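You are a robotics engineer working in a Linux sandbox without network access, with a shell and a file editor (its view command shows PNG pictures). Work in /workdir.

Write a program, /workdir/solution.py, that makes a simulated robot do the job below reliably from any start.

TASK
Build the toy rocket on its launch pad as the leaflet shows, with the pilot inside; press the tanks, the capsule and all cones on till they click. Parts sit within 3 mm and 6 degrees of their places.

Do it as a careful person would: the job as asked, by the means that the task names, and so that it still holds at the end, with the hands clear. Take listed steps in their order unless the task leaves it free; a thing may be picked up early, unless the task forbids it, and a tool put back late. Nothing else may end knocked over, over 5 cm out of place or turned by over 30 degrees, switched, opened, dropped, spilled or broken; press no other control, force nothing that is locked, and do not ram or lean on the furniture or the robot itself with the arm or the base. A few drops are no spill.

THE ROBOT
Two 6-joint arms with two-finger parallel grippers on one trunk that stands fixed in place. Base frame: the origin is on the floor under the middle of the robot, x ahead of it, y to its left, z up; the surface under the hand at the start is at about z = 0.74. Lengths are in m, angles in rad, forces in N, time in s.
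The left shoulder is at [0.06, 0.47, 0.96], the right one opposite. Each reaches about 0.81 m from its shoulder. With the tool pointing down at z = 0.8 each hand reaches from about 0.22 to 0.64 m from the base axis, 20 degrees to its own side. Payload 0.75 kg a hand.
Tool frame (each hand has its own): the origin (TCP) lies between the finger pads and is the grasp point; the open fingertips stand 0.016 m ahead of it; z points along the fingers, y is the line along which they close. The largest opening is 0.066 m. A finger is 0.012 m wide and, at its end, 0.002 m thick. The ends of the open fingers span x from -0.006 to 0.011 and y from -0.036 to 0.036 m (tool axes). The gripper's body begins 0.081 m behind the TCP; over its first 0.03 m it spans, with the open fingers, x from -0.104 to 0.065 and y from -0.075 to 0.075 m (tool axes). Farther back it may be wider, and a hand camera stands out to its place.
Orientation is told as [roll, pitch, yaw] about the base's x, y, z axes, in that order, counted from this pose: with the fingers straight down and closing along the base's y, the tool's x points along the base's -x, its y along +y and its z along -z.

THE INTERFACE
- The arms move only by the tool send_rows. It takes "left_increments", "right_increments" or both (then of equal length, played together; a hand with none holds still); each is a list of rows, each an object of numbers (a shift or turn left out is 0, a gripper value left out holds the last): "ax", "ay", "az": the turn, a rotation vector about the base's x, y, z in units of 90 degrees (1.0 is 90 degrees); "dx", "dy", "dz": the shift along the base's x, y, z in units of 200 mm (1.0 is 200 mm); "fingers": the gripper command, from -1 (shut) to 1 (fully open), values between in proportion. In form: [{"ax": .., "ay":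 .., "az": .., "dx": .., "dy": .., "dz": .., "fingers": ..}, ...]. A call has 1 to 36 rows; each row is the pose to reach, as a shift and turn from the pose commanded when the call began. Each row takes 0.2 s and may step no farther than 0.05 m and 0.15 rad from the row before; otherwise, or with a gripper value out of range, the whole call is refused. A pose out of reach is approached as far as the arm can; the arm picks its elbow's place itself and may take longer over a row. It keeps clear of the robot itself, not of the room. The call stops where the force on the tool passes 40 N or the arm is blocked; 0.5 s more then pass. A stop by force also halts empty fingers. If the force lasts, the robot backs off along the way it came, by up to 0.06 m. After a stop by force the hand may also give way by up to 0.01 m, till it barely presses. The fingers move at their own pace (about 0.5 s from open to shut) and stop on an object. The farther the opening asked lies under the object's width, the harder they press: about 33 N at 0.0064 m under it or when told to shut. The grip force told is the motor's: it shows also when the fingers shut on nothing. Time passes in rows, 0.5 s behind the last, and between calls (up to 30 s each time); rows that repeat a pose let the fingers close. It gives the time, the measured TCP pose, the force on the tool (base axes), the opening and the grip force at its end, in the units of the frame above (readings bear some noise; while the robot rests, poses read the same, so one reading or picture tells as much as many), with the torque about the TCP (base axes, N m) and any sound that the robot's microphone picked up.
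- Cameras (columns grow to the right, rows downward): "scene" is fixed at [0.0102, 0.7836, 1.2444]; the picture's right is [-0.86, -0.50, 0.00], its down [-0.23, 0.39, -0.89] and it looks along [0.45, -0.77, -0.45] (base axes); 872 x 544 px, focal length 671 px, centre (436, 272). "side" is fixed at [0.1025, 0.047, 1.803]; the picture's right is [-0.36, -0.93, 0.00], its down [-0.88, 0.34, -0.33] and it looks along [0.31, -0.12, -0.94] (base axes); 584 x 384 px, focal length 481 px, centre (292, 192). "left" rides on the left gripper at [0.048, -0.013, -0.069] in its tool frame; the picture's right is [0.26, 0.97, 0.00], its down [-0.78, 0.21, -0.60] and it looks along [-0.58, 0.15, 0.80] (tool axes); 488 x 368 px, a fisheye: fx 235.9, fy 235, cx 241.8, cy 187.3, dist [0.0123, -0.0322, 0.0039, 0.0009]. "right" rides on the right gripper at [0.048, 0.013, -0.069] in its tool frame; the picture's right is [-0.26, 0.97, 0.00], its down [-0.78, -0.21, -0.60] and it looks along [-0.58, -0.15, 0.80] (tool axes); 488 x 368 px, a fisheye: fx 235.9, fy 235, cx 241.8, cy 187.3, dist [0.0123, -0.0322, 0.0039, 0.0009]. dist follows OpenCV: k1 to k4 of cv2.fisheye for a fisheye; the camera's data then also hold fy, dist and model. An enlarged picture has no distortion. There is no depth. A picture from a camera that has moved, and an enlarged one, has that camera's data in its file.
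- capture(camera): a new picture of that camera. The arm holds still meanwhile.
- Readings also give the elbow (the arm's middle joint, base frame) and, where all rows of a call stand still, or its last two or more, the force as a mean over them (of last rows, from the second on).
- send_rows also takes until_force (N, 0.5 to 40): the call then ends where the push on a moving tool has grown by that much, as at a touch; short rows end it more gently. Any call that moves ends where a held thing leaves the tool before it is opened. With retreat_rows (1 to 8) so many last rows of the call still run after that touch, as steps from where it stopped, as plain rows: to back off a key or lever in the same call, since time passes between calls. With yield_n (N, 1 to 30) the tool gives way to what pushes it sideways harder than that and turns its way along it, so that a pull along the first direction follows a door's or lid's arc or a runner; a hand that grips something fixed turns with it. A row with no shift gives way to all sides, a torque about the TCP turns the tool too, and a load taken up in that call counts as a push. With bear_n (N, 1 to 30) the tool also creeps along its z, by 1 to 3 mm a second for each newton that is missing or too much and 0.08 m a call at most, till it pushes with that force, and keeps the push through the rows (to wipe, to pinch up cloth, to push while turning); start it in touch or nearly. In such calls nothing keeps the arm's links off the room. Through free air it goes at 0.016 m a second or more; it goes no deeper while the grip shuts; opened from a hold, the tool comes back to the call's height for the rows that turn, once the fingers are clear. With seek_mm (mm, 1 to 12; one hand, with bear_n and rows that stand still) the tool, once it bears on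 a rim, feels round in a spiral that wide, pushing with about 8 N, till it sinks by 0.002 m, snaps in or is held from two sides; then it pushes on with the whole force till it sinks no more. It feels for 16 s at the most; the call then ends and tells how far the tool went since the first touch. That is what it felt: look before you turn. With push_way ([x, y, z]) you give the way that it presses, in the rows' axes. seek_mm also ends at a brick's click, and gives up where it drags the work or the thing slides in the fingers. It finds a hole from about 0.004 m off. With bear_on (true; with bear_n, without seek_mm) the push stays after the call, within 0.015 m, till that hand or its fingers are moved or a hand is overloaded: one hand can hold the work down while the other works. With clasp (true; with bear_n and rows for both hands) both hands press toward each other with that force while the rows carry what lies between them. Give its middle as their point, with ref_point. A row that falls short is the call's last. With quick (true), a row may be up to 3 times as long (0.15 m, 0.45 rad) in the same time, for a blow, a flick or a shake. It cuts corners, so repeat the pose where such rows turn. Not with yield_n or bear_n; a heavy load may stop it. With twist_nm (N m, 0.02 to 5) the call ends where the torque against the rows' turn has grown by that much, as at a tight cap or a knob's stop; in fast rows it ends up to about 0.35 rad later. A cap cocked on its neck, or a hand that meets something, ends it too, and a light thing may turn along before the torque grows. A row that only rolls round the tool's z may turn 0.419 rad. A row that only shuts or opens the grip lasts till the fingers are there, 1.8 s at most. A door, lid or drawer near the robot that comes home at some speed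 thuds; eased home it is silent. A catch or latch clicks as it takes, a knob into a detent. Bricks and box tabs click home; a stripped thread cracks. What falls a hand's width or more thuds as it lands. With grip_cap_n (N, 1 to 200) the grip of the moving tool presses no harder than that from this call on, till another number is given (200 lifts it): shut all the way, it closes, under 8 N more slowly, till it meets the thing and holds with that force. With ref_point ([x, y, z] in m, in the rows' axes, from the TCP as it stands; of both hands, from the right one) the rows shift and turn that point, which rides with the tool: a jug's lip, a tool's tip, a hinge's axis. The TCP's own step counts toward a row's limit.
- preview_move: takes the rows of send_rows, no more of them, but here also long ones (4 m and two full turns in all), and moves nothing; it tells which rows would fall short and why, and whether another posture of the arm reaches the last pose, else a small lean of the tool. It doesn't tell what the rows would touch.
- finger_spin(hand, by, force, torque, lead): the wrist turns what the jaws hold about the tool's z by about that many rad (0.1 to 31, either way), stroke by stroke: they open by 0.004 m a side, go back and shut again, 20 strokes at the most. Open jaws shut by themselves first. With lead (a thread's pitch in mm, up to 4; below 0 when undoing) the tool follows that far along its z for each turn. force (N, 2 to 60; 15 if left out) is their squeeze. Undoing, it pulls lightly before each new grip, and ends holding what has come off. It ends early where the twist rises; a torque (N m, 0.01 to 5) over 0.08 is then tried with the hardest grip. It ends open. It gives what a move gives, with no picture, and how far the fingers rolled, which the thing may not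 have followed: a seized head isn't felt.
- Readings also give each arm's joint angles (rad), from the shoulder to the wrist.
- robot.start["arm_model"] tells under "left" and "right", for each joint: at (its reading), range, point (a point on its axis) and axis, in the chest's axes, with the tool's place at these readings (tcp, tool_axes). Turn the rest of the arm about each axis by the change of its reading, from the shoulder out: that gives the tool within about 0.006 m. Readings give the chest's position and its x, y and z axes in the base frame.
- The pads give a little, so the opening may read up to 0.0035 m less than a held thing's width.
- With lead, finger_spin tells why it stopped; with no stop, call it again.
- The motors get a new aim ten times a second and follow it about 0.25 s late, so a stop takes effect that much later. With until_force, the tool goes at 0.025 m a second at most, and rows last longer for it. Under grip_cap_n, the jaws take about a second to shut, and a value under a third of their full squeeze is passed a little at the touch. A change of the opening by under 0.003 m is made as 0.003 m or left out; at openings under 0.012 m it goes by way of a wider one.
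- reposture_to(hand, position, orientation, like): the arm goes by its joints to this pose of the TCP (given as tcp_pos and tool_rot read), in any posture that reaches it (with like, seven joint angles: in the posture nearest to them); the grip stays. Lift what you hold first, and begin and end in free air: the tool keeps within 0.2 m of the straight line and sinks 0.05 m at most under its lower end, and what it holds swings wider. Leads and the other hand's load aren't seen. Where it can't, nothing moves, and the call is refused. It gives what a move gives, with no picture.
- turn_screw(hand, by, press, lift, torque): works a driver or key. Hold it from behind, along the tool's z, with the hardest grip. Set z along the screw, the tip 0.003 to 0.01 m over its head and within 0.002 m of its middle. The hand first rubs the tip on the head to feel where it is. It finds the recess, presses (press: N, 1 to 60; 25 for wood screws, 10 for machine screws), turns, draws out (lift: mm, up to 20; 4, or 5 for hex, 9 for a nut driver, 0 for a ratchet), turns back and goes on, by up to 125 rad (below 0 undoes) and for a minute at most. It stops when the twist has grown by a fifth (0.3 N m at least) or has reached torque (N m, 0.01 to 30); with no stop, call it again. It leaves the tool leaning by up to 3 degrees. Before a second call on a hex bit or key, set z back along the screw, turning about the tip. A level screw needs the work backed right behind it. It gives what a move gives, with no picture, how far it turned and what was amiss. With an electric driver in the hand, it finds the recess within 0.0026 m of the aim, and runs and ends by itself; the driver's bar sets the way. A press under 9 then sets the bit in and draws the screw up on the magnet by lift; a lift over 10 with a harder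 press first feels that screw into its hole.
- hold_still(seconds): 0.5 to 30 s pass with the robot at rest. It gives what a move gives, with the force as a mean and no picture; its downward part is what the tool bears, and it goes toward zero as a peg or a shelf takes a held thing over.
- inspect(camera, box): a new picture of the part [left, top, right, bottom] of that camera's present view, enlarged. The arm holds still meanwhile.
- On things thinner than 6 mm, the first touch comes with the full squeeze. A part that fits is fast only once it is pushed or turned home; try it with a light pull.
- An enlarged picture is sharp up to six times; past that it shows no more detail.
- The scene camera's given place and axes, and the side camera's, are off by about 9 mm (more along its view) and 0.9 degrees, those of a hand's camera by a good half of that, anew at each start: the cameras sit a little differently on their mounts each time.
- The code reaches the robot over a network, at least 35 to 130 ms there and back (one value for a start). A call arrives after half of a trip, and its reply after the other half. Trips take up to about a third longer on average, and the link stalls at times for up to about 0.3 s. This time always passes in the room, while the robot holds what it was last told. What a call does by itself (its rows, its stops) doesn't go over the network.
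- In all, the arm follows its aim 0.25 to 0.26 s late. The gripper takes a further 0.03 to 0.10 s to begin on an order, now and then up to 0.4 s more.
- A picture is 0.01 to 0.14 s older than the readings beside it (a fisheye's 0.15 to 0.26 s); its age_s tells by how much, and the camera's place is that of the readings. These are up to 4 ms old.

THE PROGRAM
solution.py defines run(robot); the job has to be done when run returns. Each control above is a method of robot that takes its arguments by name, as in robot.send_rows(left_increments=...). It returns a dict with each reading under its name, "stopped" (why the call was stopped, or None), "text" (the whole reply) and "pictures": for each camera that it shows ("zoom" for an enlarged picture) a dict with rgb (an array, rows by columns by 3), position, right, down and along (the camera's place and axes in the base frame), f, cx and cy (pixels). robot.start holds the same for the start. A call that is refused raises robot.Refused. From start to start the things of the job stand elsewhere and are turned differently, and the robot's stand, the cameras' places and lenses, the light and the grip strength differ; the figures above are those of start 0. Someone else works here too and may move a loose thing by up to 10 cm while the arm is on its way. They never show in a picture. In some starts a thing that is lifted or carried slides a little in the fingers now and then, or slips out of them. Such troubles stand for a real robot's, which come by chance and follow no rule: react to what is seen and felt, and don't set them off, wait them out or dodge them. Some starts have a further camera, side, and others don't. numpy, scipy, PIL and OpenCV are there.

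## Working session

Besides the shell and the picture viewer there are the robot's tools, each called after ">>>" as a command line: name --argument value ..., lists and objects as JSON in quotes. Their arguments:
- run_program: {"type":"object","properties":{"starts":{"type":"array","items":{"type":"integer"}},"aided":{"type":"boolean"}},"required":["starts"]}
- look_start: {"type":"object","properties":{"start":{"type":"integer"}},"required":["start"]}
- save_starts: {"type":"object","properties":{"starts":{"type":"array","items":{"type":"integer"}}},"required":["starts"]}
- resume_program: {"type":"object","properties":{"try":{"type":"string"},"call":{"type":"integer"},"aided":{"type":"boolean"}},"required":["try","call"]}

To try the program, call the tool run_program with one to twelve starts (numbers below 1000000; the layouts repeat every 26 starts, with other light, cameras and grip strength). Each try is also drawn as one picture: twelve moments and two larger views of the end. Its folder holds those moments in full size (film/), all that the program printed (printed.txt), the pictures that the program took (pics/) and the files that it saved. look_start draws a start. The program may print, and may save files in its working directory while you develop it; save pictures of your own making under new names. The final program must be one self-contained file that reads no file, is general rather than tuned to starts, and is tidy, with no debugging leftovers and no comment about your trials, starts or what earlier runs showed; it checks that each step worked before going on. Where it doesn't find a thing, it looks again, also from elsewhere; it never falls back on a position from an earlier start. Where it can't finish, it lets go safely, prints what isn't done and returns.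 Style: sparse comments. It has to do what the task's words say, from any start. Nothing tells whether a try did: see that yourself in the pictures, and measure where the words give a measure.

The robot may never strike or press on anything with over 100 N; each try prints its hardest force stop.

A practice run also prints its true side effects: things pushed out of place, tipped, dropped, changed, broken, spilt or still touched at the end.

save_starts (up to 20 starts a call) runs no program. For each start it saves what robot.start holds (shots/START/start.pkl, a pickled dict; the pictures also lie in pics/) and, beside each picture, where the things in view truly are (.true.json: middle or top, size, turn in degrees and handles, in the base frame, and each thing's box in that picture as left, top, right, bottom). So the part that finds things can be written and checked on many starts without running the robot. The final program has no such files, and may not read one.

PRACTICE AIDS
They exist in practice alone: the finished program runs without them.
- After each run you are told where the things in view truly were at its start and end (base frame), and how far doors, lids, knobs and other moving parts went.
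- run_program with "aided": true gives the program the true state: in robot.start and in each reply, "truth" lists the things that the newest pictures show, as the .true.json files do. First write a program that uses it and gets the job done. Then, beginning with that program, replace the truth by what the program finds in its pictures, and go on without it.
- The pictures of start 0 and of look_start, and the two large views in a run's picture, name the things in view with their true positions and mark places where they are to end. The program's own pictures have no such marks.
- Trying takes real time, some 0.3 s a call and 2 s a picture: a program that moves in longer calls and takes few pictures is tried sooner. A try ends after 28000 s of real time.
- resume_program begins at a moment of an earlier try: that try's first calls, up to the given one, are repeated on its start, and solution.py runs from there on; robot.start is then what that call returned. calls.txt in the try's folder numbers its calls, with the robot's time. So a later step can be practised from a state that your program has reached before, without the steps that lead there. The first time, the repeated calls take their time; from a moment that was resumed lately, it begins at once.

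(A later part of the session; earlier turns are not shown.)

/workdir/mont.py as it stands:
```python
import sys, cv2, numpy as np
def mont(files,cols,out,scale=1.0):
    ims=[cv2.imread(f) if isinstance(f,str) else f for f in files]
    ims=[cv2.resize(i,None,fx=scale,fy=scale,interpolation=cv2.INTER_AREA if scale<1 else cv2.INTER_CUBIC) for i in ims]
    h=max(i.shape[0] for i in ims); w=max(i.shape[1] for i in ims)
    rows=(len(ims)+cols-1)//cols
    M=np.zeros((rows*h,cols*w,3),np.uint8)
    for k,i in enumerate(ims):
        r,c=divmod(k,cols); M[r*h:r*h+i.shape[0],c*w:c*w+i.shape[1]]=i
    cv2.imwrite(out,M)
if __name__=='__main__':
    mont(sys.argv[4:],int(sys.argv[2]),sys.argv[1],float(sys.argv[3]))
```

View /workdir/v/a.png

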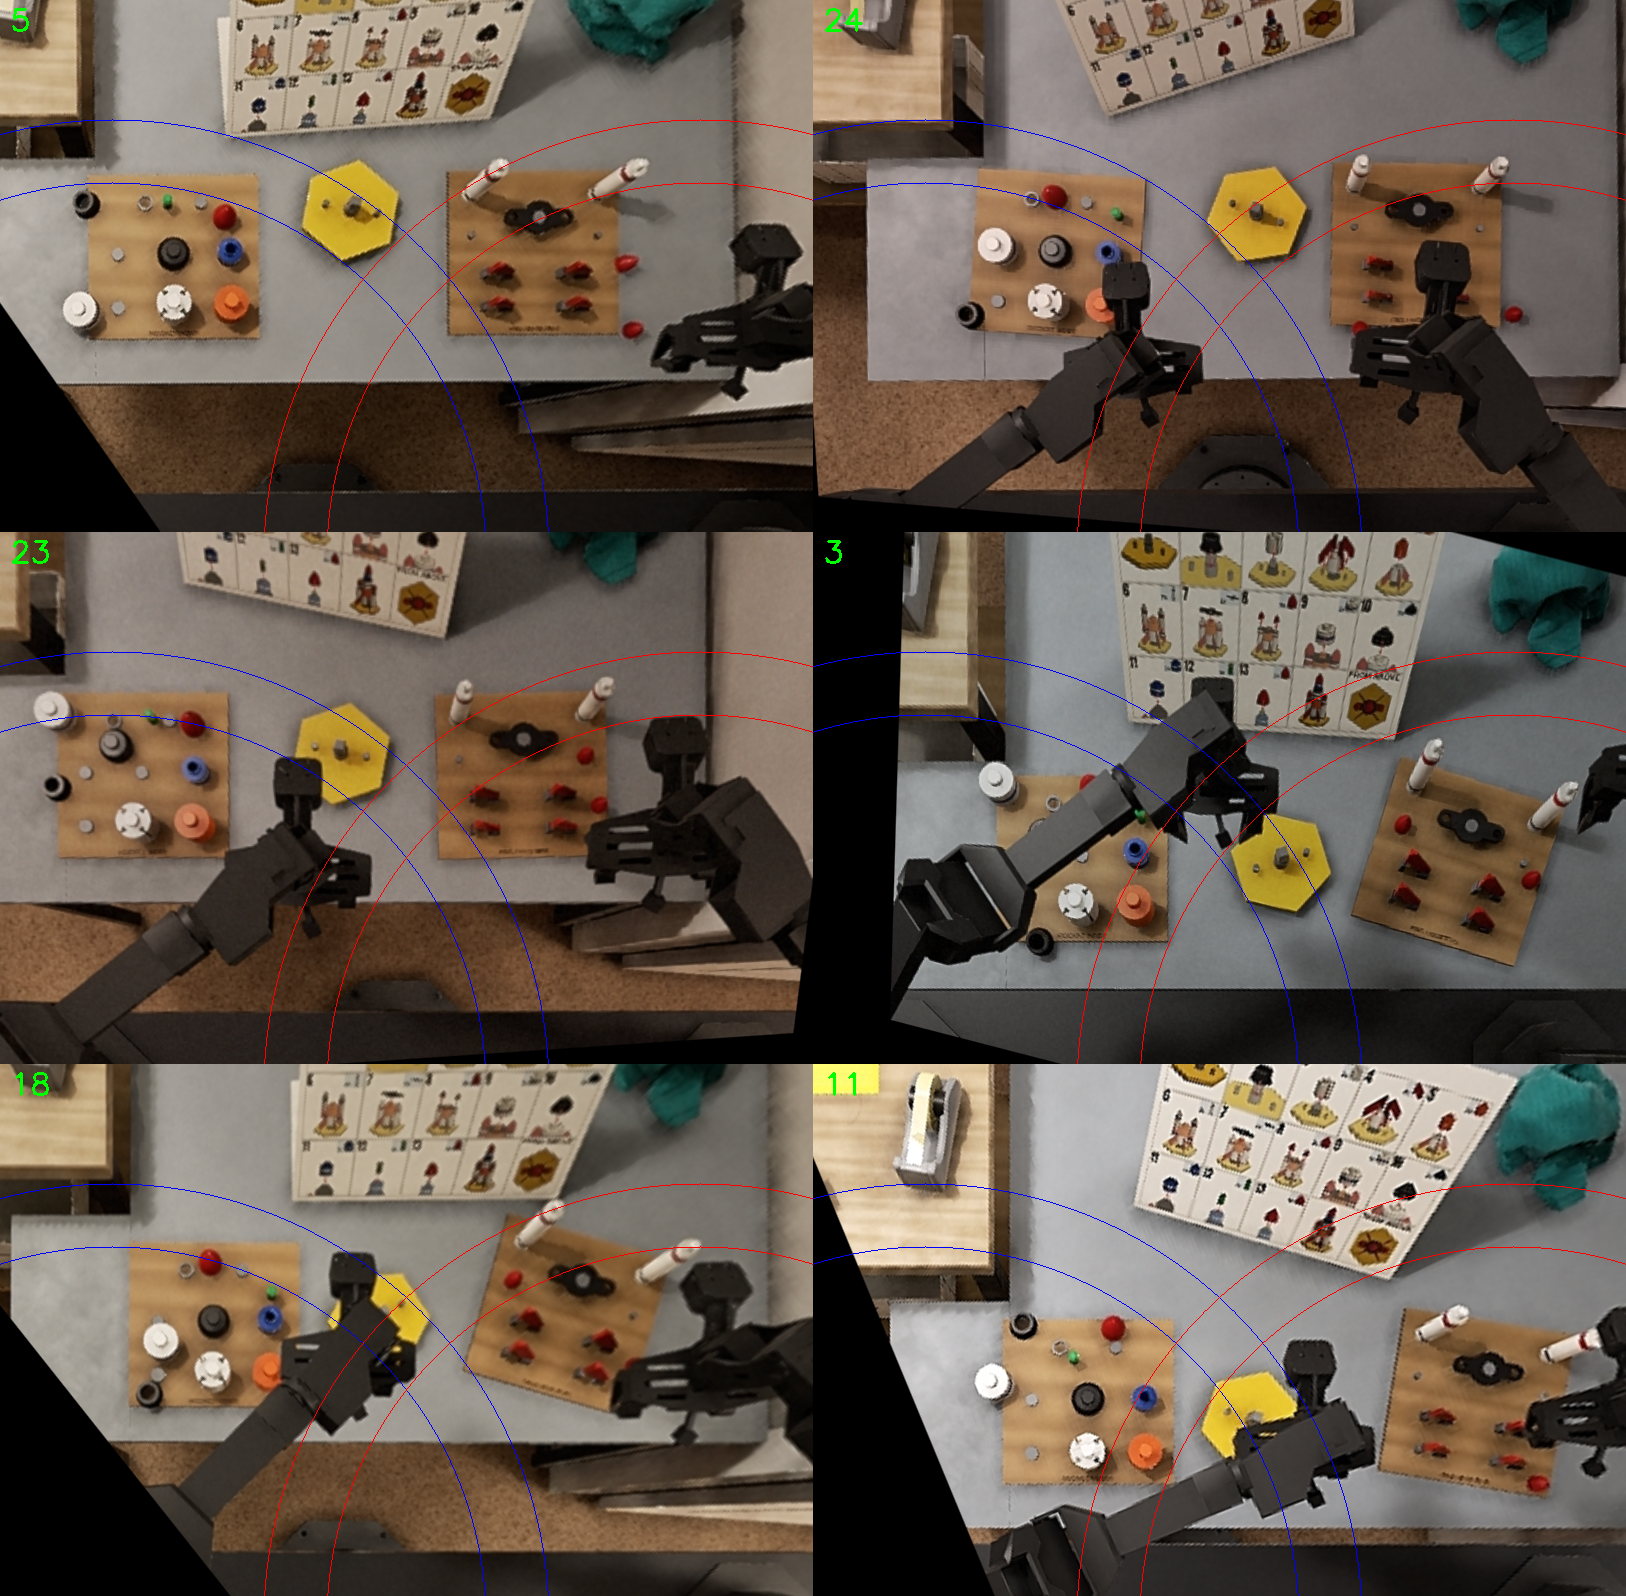

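```bash
cd /workdir; mkdir -p dev; cat > dev/kin.py <<'E'
import numpy as np, cv2, pickle, time
from scipy.spatial.transform import Rotation as Rot
np.set_printoptions(precision=4,suppress=True,linewidth=220)
R0=np.diag([-1.,1,-1]); J6=[0,1,3,4,5,6]
def rot(v): return cv2.Rodrigues(np.asarray(v,float).reshape(3,1))[0]
def rvec(R): return Rot.from_matrix(R).as_rotvec()
def pose(R,p):
    T=np.eye(4); T[:3,:3]=R; T[:3,3]=p; return T
def inv(T): return pose(T[:3,:3].T,-T[:3,:3].T@T[:3,3])
def ortho(M):
    u,_,v=np.linalg.svd(M); return u@v
class Kin:
    def __init__(s,start,side):
        m=start['arm_model'][side]; ch=np.array(start['chest position']).round(2)
        s.q0=np.array(m['at'])[J6]; s.P=np.array(m['point'])[J6]+ch
        A=np.array(m['axis'])[J6]; s.A=A/np.linalg.norm(A,axis=1)[:,None]
        s.T0=pose(ortho(np.array(m['tool_axes']).T),np.array(m['tcp'])+ch); s.lim=np.array(m['range'])[J6]; s.S=s.P[1]
    def fk(s,q,jac=False):
        T=np.eye(4); ax=[];pt=[]
        for i in range(6):
            ax.append(T[:3,:3]@s.A[i]); pt.append(T[:3,:3]@s.P[i]+T[:3,3])
            R=rot(s.A[i]*(q[i]-s.q0[i])); T=T@pose(R,s.P[i]-R@s.P[i])
        T=T@s.T0
        if not jac: return T
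        ax=np.array(ax); return T,np.vstack([np.cross(ax,T[:3,3]-np.array(pt)).T,ax.T])
    def ik(s,T,q):
        q=np.array(q,float)
        for i in range(100):
            F,J=s.fk(q,True); e=np.r_[T[:3,3]-F[:3,3],rvec(T[:3,:3]@F[:3,:3].T)]
            if np.abs(e).max()<1e-7: return q
            d=np.linalg.solve(J.T@J+1e-6*np.eye(6),J.T@e); q+=d*min(1,0.3/np.abs(d).max())
        return None
class Arm:
    def __init__(s,robot,side):
        s.r=robot; s.side=side; s.k=Kin(robot.start,side); s.read(robot.start); s.cmd=s.T.copy()
    def read(s,r):
        s.last=r; d=s.side
        s.T=pose(Rot.from_euler('xyz',r[d+'_tool_rot']).as_matrix()@R0,r[d+'_tcp_pos']); s.q=np.array(r[d+'_joint angles'])[J6]
        s.F=np.array(r[d+'_ft_force']); s.w=r[d+'_width']
    def rows(s,Ts,f=None,**kw):
        rows=[]
        for T in Ts:
            a=(T[:3,3]-s.cmd[:3,3])/0.2; b=rvec(T[:3,:3]@s.cmd[:3,:3].T)/(np.pi/2)
            row=dict(dx=a[0],dy=a[1],dz=a[2],ax=b[0],ay=b[1],az=b[2])
            if f is not None: row['fingers']=f
            rows.append({k:float(v) for k,v in row.items()})
        r=s.r.send_rows(**{s.side+'_increments':rows},**kw); s.cmd=Ts[-1].copy(); s.read(r)
        if r['stopped'] or 'reach' in r['text']: print('!!',r['stopped'],[l for l in r['text'].split('\n') if 'reach' in l])
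        return r
    def go(s,T,hold=0,step=0.03,f=None,**kw):
        d=T[:3,3]-s.cmd[:3,3]; v=rvec(T[:3,:3]@s.cmd[:3,:3].T)
        n=max(1,int(np.ceil(max(np.linalg.norm(d)/step,np.linalg.norm(v)/0.12))))
        Ts=[pose(rot(v*i/n)@s.cmd[:3,:3],s.cmd[:3,3]+d*i/n) for i in list(range(1,n+1))+[n]*hold]
        for i in range(0,len(Ts),36): r=s.rows(Ts[i:i+36],f,**kw)
        return r
    def aim(s,p,tilt,yaw=None):
        p=np.array(p,float)
        if yaw is None: yaw=np.arctan2(*(p-s.k.S)[1::-1])
        return pose(rot([0,0,yaw])@rot([0,-np.radians(tilt),0])@R0,p)
E
cat > solution.py <<'E'
import sys; sys.path.insert(0,'/workdir/dev')
from kin import *
def run(robot):
    a=Arm(robot,'right'); tick=2*np.pi/4096
    T=a.aim([0.42,-0.10,0.90],25); a.go(T,hold=2); q0=a.k.ik(T,a.q); print(q0,(a.q-q0)/tick)
    for i in range(3):
        a.go(T,hold=2); print('hold',((a.q-q0)/tick).round(1))
    log=[]
    for j in range(6):
        out=[]
        for k in [2,4,6,8,10,12,14,16,14,12,10,8,6,4,2,0,-2,-4,-6,-8,-10,-8,-6,-4,-2,0]:
            q=q0.copy(); q[j]+=k*tick; a.go(a.k.fk(q)); out.append((a.q-q0)/tick); log.append((q,a.q.copy(),a.T.copy(),a.F.copy()))
        out=np.array(out); print('joint',j,out[:,j].round().astype(int)); print('   others span',np.ptp(out,axis=0).round())
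    pickle.dump(log,open('log.pkl','wb'))
E
cat > last.sh <<'E'
d=$(ls -d /workdir/runs/* | sort -V | tail -1); echo $d; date; cut -c1-${2:-220} $d/printed.txt | tail -${1:-60}
E
chmod +x last.sh
```

```text
(no output)
```

>>> run_program --starts '[0]'

```text
start 0: the program ran to its end; ended at 139 s after 160 calls; force stops 0; side effects: none; picture: runs/005_start0/film.png
truly, at the start (base frame, m): launch pad middle [0.454, -0.064, 0.768], turned -80.0 degrees; engine bell middle [0.379, 0.411, 0.754], turned 82.0 degrees; tail section middle [0.361, 0.303, 0.773], turned -5.0 degrees; rocket fin middle [0.37, -0.288, 0.777], turned -78.0 degrees; rocket fin middle [0.395, -0.405, 0.777], turned -78.0 degrees; rocket fin middle [0.421, -0.277, 0.777], turned -78.0 degrees; rocket fin middle [0.446, -0.394, 0.777], turned -78.0 degrees; side booster middle [0.538, -0.212, 0.805], turned -78.0 degrees; side booster middle [0.58, -0.408, 0.805], turned -78.0 degrees; booster yoke middle [0.518, -0.319, 0.763], turned -78.0 degrees; toy pilot middle [0.526, 0.288, 0.762], turned -69.0 degrees; fuel tank middle [0.368, 0.177, 0.774], turned -90.0 degrees; booster cone middle [0.473, -0.226, 0.761], turned -78.0 degrees; booster cone middle [0.309, -0.259, 0.758], turned -41.0 degrees; oxygen tank middle [0.577, 0.384, 0.767], turned -15.0 degrees; adapter cone middle [0.452, 0.265, 0.761], turned -90.0 degrees
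truly, at the end (base frame, m): launch pad middle [0.454, -0.064, 0.768], turned -80.0 degrees; engine bell middle [0.379, 0.411, 0.754], turned 82.0 degrees; tail section middle [0.361, 0.303, 0.773], turned -5.0 degrees; rocket fin middle [0.37, -0.288, 0.777], turned -78.0 degrees; rocket fin middle [0.395, -0.405, 0.777], turned -78.0 degrees; rocket fin middle [0.421, -0.277, 0.777], turned -78.0 degrees; rocket fin middle [0.446, -0.394, 0.777], turned -78.0 degrees; side booster middle [0.538, -0.212, 0.805], turned -78.0 degrees; side booster middle [0.58, -0.408, 0.805], turned -78.0 degrees; booster yoke middle [0.518, -0.319, 0.763], turned -78.0 degrees; toy pilot middle [0.526, 0.288, 0.762], turned -69.0 degrees; fuel tank middle [0.368, 0.177, 0.774], turned -90.0 degrees; booster cone middle [0.473, -0.226, 0.761], turned -78.0 degrees; booster cone middle [0.309, -0.259, 0.758], turned -41.0 degrees; oxygen tank middle [0.577, 0.384, 0.767], turned -15.0 degrees; adapter cone middle [0.452, 0.265, 0.761], turned -90.0 degrees
[ 0.7993  0.3731  1.6707 -0.0003  0.6622 -0.0005] [-3.4294 -5.282  11.904   6.033  -0.7629 -1.6426]
hold [-3.4 -5.3 11.3  6.  -0.8 -1.6]
hold [-3.4 -5.3 11.3  6.  -0.8 -1.6]
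hold [-3.4 -5.3 11.3  6.  -0.8 -1.6]
joint 0 [-2 -2 -1  2  4  8  8 12 12 12 12  9  7  4  1  0 -2 -5 -5 -7 -9 -9 -9 -8 -8 -5]
   others span [21.  2.  1.  9.  8.  8.]
joint 1 [-3 -3 -2 -1  1  3  4  8  8  8  8  8  8  8  8  8  6  6  4  1 -2 -2 -2 -2 -3 -3]
   others span [ 1. 12.  5.  7. 12.  5.]
joint 2 [ 7  9 10 13 16 19 20 24 24 24 24 22 20 18 13 11 11 10  7  3  1  1  1  1  3  3]
   others span [ 0.  1. 23.  7.  8.  3.]
joint 3 [ 5 14 15 18 18 18 16 24 24 22 22 20 11 11 11  8  8  8  2  2 -3 -4  3  3  3  8]
   others span [ 0.  0.  3. 29.  8.  7.]
joint 4 [ -5  -1  -1   4   4   8   8   6   5   5   6   2   2   2  -1  -1  -5  -5 -12 -13 -13 -14 -14 -11 -11  -6]
   others span [ 0.  0.  3.  9. 22.  3.]
joint 5 [-11  -4  -4  -4   2   2   2   9  11  11   6   6   6   0  -1  -8  -8  -9  -9  -9  -9  -9  -9  -9  -9  -9]
   others span [ 1.  0.  1. 10.  3. 22.]
```

```bash
cd /workdir; python3 - <<'E'
import sys; sys.path.insert(0,'dev')
from kin import *
log=pickle.load(open('runs/005_start0/log.pkl','rb')); st=pickle.load(open('shots/0/start.pkl','rb')); k=Kin(st,'right')
tick=2*np.pi/4096; q0=log[15][0]
for i,(q,qm,T,F) in enumerate(log[:80]):
    Tc=k.fk(q)
    print(i,((q-q0)/tick).round().astype(int),((qm-q0)/tick).round().astype(int),((T[:3,3]-Tc[:3,3])*1000).round(1),F)
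E
```

```text
0 [2 0 0 0 0 0] [-2 -5 10  6 -1 -3] [-1.  -5.1 -1.5] [-2.7 -3.   0.6]
1 [4 0 0 0 0 0] [-2 -5 10  7 -1 -6] [-0.5 -5.4 -1.2] [-3.4 -4.9  0.7]
2 [6 0 0 0 0 0] [-1 -5 10  8 -5 -6] [ 0.2 -5.  -0.9] [-2.3 -1.8  0.5]
3 [8 0 0 0 0 0] [ 2 -5 10  8 -5 -6] [-0.1 -4.  -1. ] [-2.2 -1.3  0.5]
4 [10  0  0  0  0  0] [ 4 -4 10  9 -6 -9] [-0.3 -3.8 -1. ] [ 1.3 -0.4  1.2]
5 [12  0  0  0  0  0] [ 8 -4 10  5 -1 -9] [-1.6 -4.7 -1.6] [-4.1 -4.3 -0.2]
6 [14  0  0  0  0  0] [ 8 -4 10  5  1 -8] [-0.6 -5.6 -1.6] [-3.1 -4.2  0.4]
7 [16  0  0  0  0  0] [12 -4 10  3  1 -6] [-0.8 -5.1 -1.6] [-2.2 -2.8  0.6]
8 [14  0  0  0  0  0] [12 -4 10  6 -1 -8] [-2.1 -3.6 -1.5] [-1.7 -1.8  1.3]
9 [12  0  0  0  0  0] [12 -4  9  6 -1 -8] [-3.4 -2.3 -1.6] [-3.3 -2.2  0.9]
10 [10  0  0  0  0  0] [12 -4  9  6 -1 -8] [-4.4 -1.1 -1.5] [-2.  -1.5  1.5]
11 [8 0 0 0 0 0] [ 9 -4  9  6 -1 -8] [-4.5 -1.2 -1.5] [-1.3 -1.6  0.5]
12 [6 0 0 0 0 0] [ 7 -4  9  6 -3 -8] [-3.4 -1.2 -1.3] [-0.9  0.1  0.4]
13 [4 0 0 0 0 0] [ 4 -4  9  7 -4 -9] [-3.5 -1.  -1.3] [-3.1 -0.8  1.3]
14 [2 0 0 0 0 0] [  1  -4   9   8  -7 -10] [-2.3 -0.9 -0.8] [-1.4  0.4  2.8]
15 [0 0 0 0 0 0] [  0  -4   9   8  -7 -10] [-2.4 -0.6 -0.8] [-2.7  0.7  1. ]
16 [-2  0  0  0  0  0] [ -2  -4   9   9  -5 -11] [-2.8 -0.9 -1.2] [-3.4 -3.  -0.2]
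17 [-4  0  0  0  0  0] [ -5  -4   9  11  -4 -11] [-3.4 -0.6 -1.1] [-1.8 -1.1  0.4]
18 [-6  0  0  0  0  0] [ -5  -4   9   6  -4 -10] [-2.9 -1.3 -1.1] [-1.5 -1.7  1. ]
19 [-8  0  0  0  0  0] [-7 -4  9  3 -4 -8] [-3.2 -1.3 -1.3] [-1.2  0.   0.3]
20 [-10   0   0   0   0   0] [-9 -4  9  5 -4 -8] [-3.1 -0.6 -1.1] [-0.6  0.7  0.5]
21 [-8  0  0  0  0  0] [-9 -4  9  6 -4 -9] [-1.8 -2.  -1.2] [-1.7 -1.5  1.3]
22 [-6  0  0  0  0  0] [-9 -4  9  5 -4 -8] [-0.5 -3.3 -1.2] [ 1.  -0.3  1.3]
23 [-4  0  0  0  0  0] [-8 -4  9  2 -5 -3] [ 0.  -3.7 -1.3] [2.  0.4 1.4]
24 [-2  0  0  0  0  0] [-8 -4  9  6 -1 -6] [-0.4 -4.8 -1.8] [-1.5 -1.8  0.6]
25 [0 0 0 0 0 0] [-5 -3  9  7 -4 -8] [-0.3 -4.1 -1.6] [1.4 0.4 0.9]
26 [0 2 0 0 0 0] [-5 -3  9  7 -6 -8] [ 0.  -3.5  0.2] [ 0.  -0.7  1.2]
27 [0 4 0 0 0 0] [-5 -3  9  7 -9 -8] [ 0.9 -2.7  2.1] [1.9 0.7 2.1]
28 [0 6 0 0 0 0] [-5 -2 10  7 -6 -9] [ 0.3 -3.4  1.6] [-2.5 -1.7  0.7]
29 [0 8 0 0 0 0] [-5 -1 10  7 -6 -9] [ 0.3 -3.1  2.4] [-0.8 -2.1  1.5]
30 [ 0 10  0  0  0  0] [-5  1 10  3 -3 -8] [-0.  -4.2  1.8] [-1.  -2.   1.4]
31 [ 0 12  0  0  0  0] [-5  3 10  5 -7 -8] [ 0.9 -3.2  3.5] [1.5 0.  3.3]
32 [ 0 14  0  0  0  0] [-5  4 10  5 -9 -8] [ 1.1 -2.8  4. ] [0.5 1.1 1.8]
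33 [ 0 16  0  0  0  0] [-5  8 10  3 -1 -6] [-0.3 -4.5  1.1] [-1.8 -3.1  1.3]
34 [ 0 14  0  0  0  0] [-5  8 10  3 -4 -6] [ 0.1 -4.2 -0.4] [-0.4 -1.9  1. ]
35 [ 0 12  0  0  0  0] [-5  8 10  3 -4 -6] [-0.2 -4.3 -2. ] [-3.3 -4.3  0. ]
36 [ 0 10  0  0  0  0] [-5  8  7  3  3 -6] [-0.5 -4.5 -2.6] [-4.8 -4.6 -0.7]
37 [0 8 0 0 0 0] [-5  8  5  8 -1 -6] [-0.4 -2.9 -3.6] [-0.6 -0.3 -0.1]
38 [0 6 0 0 0 0] [-5  8  5  9 -3 -6] [-0.5 -2.9 -5.2] [-0.4 -0.4 -0.6]
39 [0 4 0 0 0 0] [-5  8  5  9 -3 -9] [-0.7 -2.9 -6.6] [ 0.5  1.5 -1.6]
40 [0 2 0 0 0 0] [ -5   8   5  11  -3 -10] [-1.  -3.  -8.2] [ 3.5  3.1 -2. ]
41 [0 0 0 0 0 0] [ -5   8   5   9   1 -10] [-1.7 -3.8 -9.9] [ 1.8  1.7 -2.6]
42 [ 0 -2  0  0  0  0] [-3  6  5  5 -1 -6] [-0.8 -3.5 -9.8] [ 4.2  4.2 -2.2]
43 [ 0 -4  0  0  0  0] [-3  6  5  5  1 -6] [ -1.4  -4.1 -10.9] [ 2.4  2.7 -2. ]
44 [ 0 -6  0  0  0  0] [-3  4  5  8 -1 -6] [ -1.7  -3.2 -10.5] [ 2.6  3.9 -3. ]
45 [ 0 -8  0  0  0  0] [-3  1  5  8  2 -6] [ -2.2  -3.7 -11. ] [ 2.9  2.9 -4.1]
46 [  0 -10   0   0   0   0] [-3 -2  5  7 -3 -8] [-1.1 -2.9 -9.4] [ 5.7  5.1 -1.5]
47 [ 0 -8  0  0  0  0] [-3 -2  7  6 -3 -8] [-0.9 -3.  -7.9] [ 6.1  5.9 -1.6]
48 [ 0 -6  0  0  0  0] [-3 -2  7  6 -6 -8] [-0.4 -2.6 -6.2] [3.4 3.  0.1]
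49 [ 0 -4  0  0  0  0] [-3 -2  7  6 -6 -8] [-0.2 -2.5 -4.7] [ 2.4  2.8 -0.9]
50 [ 0 -2  0  0  0  0] [-3 -3  7  7 -6 -8] [-0.5 -2.3 -3.2] [0.6 0.8 0.6]
51 [0 0 0 0 0 0] [-3 -3  7  8 -4 -8] [-1.  -2.5 -1.9] [-1.6 -1.5  0.7]
52 [0 0 2 0 0 0] [-3 -3  7  8 -6 -8] [ 0.2 -1.4 -0.5] [1.  1.5 1. ]
53 [0 0 4 0 0 0] [-3 -2  9  3 -6 -6] [ 1.4 -2.   0.2] [0.7 0.5 0.9]
54 [0 0 6 0 0 0] [-3 -2 10  7 -4 -6] [ 0.3 -1.6  0.2] [1.8 2.9 0.9]
55 [0 0 8 0 0 0] [-3 -2 13  8 -4 -6] [-0.1 -1.8 -0.3] [2.9 2.3 0.8]
56 [ 0  0 10  0  0  0] [-3 -3 16  8 -7 -6] [ 0.  -2.1 -1.1] [1.9 3.4 0.9]
57 [ 0  0 12  0  0  0] [-3 -3 19  7 -9 -6] [ 0.2 -1.8 -1.2] [4.2 4.  1. ]
58 [ 0  0 14  0  0  0] [-3 -3 20  7 -6 -8] [ 0.6 -1.6 -0.5] [2.  2.1 0.5]
59 [ 0  0 16  0  0  0] [-3 -3 24  5 -7 -6] [ 0.5 -2.2 -0.8] [2.9 2.4 0.2]
60 [ 0  0 14  0  0  0] [-3 -3 24  8 -5 -8] [-1.2 -3.  -2.4] [ 0.4  0.2 -0.1]
61 [ 0  0 12  0  0  0] [-3 -3 24  8 -1 -8] [-3.  -4.5 -3.9] [-2.3 -2.5 -0.1]
62 [ 0  0 10  0  0  0] [-3 -3 24  8 -3 -8] [-2.8 -4.8 -4.5] [-1.7 -1.8 -0.1]
63 [0 0 8 0 0 0] [-3 -2 22  6 -3 -8] [-3.3 -5.6 -5.5] [-1.5 -2.9 -0.8]
64 [0 0 6 0 0 0] [-3 -2 20  6 -3 -8] [-3.4 -5.4 -5. ] [-3.8 -3.6 -1.5]
65 [0 0 4 0 0 0] [-3 -2 18  5 -3 -8] [-2.9 -5.3 -4.8] [-3.7 -4.3 -0.8]
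66 [0 0 2 0 0 0] [-3 -2 13  5 -1 -8] [-2.5 -4.9 -4.3] [-3.8 -4.1 -0.6]
67 [0 0 0 0 0 0] [-3 -2 11  3 -1 -8] [-2.  -4.9 -4.1] [-3.9 -5.2 -1.2]
68 [ 0  0 -2  0  0  0] [-3 -2 11  9 -4 -9] [-3.  -3.9 -4.8] [-0.1  0.  -0.6]
69 [ 0  0 -4  0  0  0] [-3 -2 10 11 -4 -9] [-3.5 -4.4 -5.2] [-5.  -2.8 -1.9]
70 [ 0  0 -6  0  0  0] [-3 -2  7  9 -3 -9] [-3.3 -4.3 -5.1] [-4.3 -3.9  1.3]
71 [ 0  0 -8  0  0  0] [-3 -2  3  9 -1 -9] [-2.7 -4.1 -4.2] [-3.4 -4.8 -0.1]
72 [  0   0 -10   0   0   0] [-3 -2  1  9 -1 -9] [-2.7 -4.2 -4.1] [-3.6 -3.7 -0.7]
73 [ 0  0 -8  0  0  0] [-3 -2  1  8 -1 -9] [-1.7 -3.2 -2.8] [-2.7 -2.   0.2]
74 [ 0  0 -6  0  0  0] [-3 -2  1  8 -5 -9] [-0.5 -1.9 -1.3] [3.1 1.3 0.5]
75 [ 0  0 -4  0  0  0] [-3 -2  1  9 -4 -9] [-0.3 -1.5 -0.5] [1.4 0.9 0.5]
76 [ 0  0 -2  0  0  0] [-3 -2  3  9 -5 -9] [-0.2 -1.  -0.2] [2.4 2.6 0.7]
77 [0 0 0 0 0 0] [-3 -2  3  6 -5 -9] [ 0.8 -1.2  0.4] [1.5 1.7 0.4]
78 [0 0 0 2 0 0] [-3 -2  4  5 -5 -8] [ 1.2 -1.8  0.2] [1.2 1.7 2.4]
79 [0 0 0 4 0 0] [ -3  -2   7  14  -7 -11] [-0.6 -1.8 -1.4] [3.  2.9 1.3]
```

```bash
cd /workdir; cat >> dev/kin.py <<'E'
def campose(p): return pose(ortho(np.array([p['right'],p['down'],p['along']]).T),p['position'])
def fish(p,Pc):
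    r=np.hypot(Pc[:,0],Pc[:,1]); t=np.arctan2(r,Pc[:,2]); k=p['dist']; td=t*(1+k[0]*t**2+k[1]*t**4+k[2]*t**6+k[3]*t**8)
    return np.c_[p['f']*td*Pc[:,0]/r+p['cx'],p['fy']*td*Pc[:,1]/r+p['cy']]
def zoom_at(robot,arm,pts,margin=10):
    p0=robot.start['pictures'][arm.side]; X=inv(Arm(robot,arm.side).T)@campose(p0)
    C=inv(arm.T@X); uv=fish(p0,np.asarray(pts)@C[:3,:3].T+C[:3,3])
    lo=np.maximum(uv.min(0)-margin,0); hi=np.minimum(uv.max(0)+margin,[488,368])
    if (hi-lo).min()<10: return None
    return robot.inspect(camera=arm.side,box=[int(lo[0]),int(lo[1]),int(hi[0]),int(hi[1])])['pictures']['zoom']
def ring(c,r,z0,z1): return np.array([[c[0]+r*np.cos(a),c[1]+r*np.sin(a),z] for a in np.arange(12)*np.pi/6 for z in (z0,z1)])
E
cat > solution.py <<'E'
import sys; sys.path.insert(0,'/workdir/dev')
from kin import *
def run(robot):
    A={s:Arm(robot,s) for s in ('left','right')}; tick=2*np.pi/4096
    pad=np.array([0.394,-0.096,0.74]); log=[]; rng=np.random.default_rng(0)
    A['left'].go(A['left'].aim([0.35,0.4,1.0],0))
    def shot(a,tag):
        z=zoom_at(robot,a,ring(pad,0.08,0.74,0.78),20)
        log.append(dict(tag=tag,side=a.side,q=a.q.copy(),T=a.T.copy(),cmd=a.cmd.copy(),F=a.F.copy(),pic=z))
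    a=A['right']; az=np.arctan2(*(pad-a.k.S)[1::-1]); a.go(a.aim([0.36,-0.2,0.97],10))
    for tilt in (0,15,30,45):
        for dy in (0,-0.9,0.9):
            for h,back in ((0.10,0.02),(0.17,0.06)):
                yaw=az+dy; d=np.array([np.cos(yaw),np.sin(yaw),0])
                T=a.aim(pad+[0,0,h]-d*(back+tilt*0.0008),tilt,yaw); a.go(T,hold=2); shot(a,'big')
    T=a.aim(pad+[-0.03,-0.03,0.10],20); a.go(T,hold=2); q0=a.k.ik(T,a.q); shot(a,'s')
    for j in range(6):
        for k in [4,8,12,16,12,8,4,0,-4,-8,-4,0]:
            q=q0.copy(); q[j]+=k*tick; a.go(a.k.fk(q),hold=1); shot(a,'j%d'%j)
    pickle.dump(log,open('log.pkl','wb'))
E
```

```text
(no output)
```

>>> run_program --starts '[3]'

```text
start 3: the program ran to its end; ended at 144 s after 196 calls; force stops 0; side effects: none; picture: runs/006_start3/film.png
truly, at the start (base frame, m): launch pad middle [0.394, -0.096, 0.768], turned -73.0 degrees; engine bell middle [0.27, 0.284, 0.755], turned 154.0 degrees; tail section middle [0.322, 0.217, 0.773], turned -90.0 degrees; rocket fin middle [0.334, -0.291, 0.777], turned -107.0 degrees; rocket fin middle [0.298, -0.406, 0.777], turned -107.0 degrees; rocket fin middle [0.383, -0.307, 0.777], turned -107.0 degrees; rocket fin middle [0.347, -0.421, 0.777], turned -107.0 degrees; side booster middle [0.517, -0.308, 0.805], turned -107.0 degrees; side booster middle [0.457, -0.499, 0.805], turned -107.0 degrees; booster yoke middle [0.447, -0.391, 0.763], turned -107.0 degrees; toy pilot middle [0.464, 0.122, 0.762], turned 157.0 degrees; fuel tank middle [0.322, 0.129, 0.774], turned -90.0 degrees; booster cone middle [0.454, -0.289, 0.761], turned -107.0 degrees; booster cone middle [0.368, -0.49, 0.761], turned 138.0 degrees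; oxygen tank middle [0.511, 0.342, 0.767], turned -12.0 degrees; adapter cone middle [0.436, 0.274, 0.761], turned -16.0 degrees
truly, at the end (base frame, m): launch pad middle [0.394, -0.096, 0.768], turned -73.0 degrees; engine bell middle [0.27, 0.284, 0.755], turned 154.0 degrees; tail section middle [0.322, 0.217, 0.773], turned -90.0 degrees; rocket fin middle [0.334, -0.291, 0.777], turned -107.0 degrees; rocket fin middle [0.298, -0.406, 0.777], turned -107.0 degrees; rocket fin middle [0.383, -0.307, 0.777], turned -107.0 degrees; rocket fin middle [0.347, -0.421, 0.777], turned -107.0 degrees; side booster middle [0.517, -0.308, 0.805], turned -107.0 degrees; side booster middle [0.457, -0.499, 0.805], turned -107.0 degrees; booster yoke middle [0.447, -0.391, 0.763], turned -107.0 degrees; toy pilot middle [0.464, 0.122, 0.762], turned 157.0 degrees; fuel tank middle [0.322, 0.129, 0.774], turned -90.0 degrees; booster cone middle [0.454, -0.289, 0.761], turned -107.0 degrees; booster cone middle [0.368, -0.49, 0.761], turned 138.0 degrees; oxygen tank middle [0.511, 0.342, 0.767], turned -12.0 degrees; adapter cone middle [0.436, 0.274, 0.761], turned -16.0 degrees
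!! None ["right hand out of reach, approached as far as the arm can: row 9 (row 9: the arm can't take that pose from this posture; short by 0.008 m and 0.087 rad)"]
!! None ["right hand out of reach, approached as far as the arm can: row 2 (row 2: the arm can't take that pose from this posture; short by 0.026 m and 0.0 rad)"]
```

```bash
cd /workdir; python3 - <<'E'
import pickle,cv2
from mont import mont
log=pickle.load(open('runs/006_start3/log.pkl','rb'))
ims=[l['pic']['rgb'][...,::-1].copy() for l in log[:25] if l['pic']]
print([round(l['pic']['f']) for l in log[:25]])
mont(ims[::2][:12],4,'v/a.png',0.8)
E
```

```text
[258, 452, 243, 435, 262, 452, 248, 414, 242, 400, 255, 424, 259, 396, 248, 375, 250, 387, 258, 386, 251, 370, 258, 308, 350]
```

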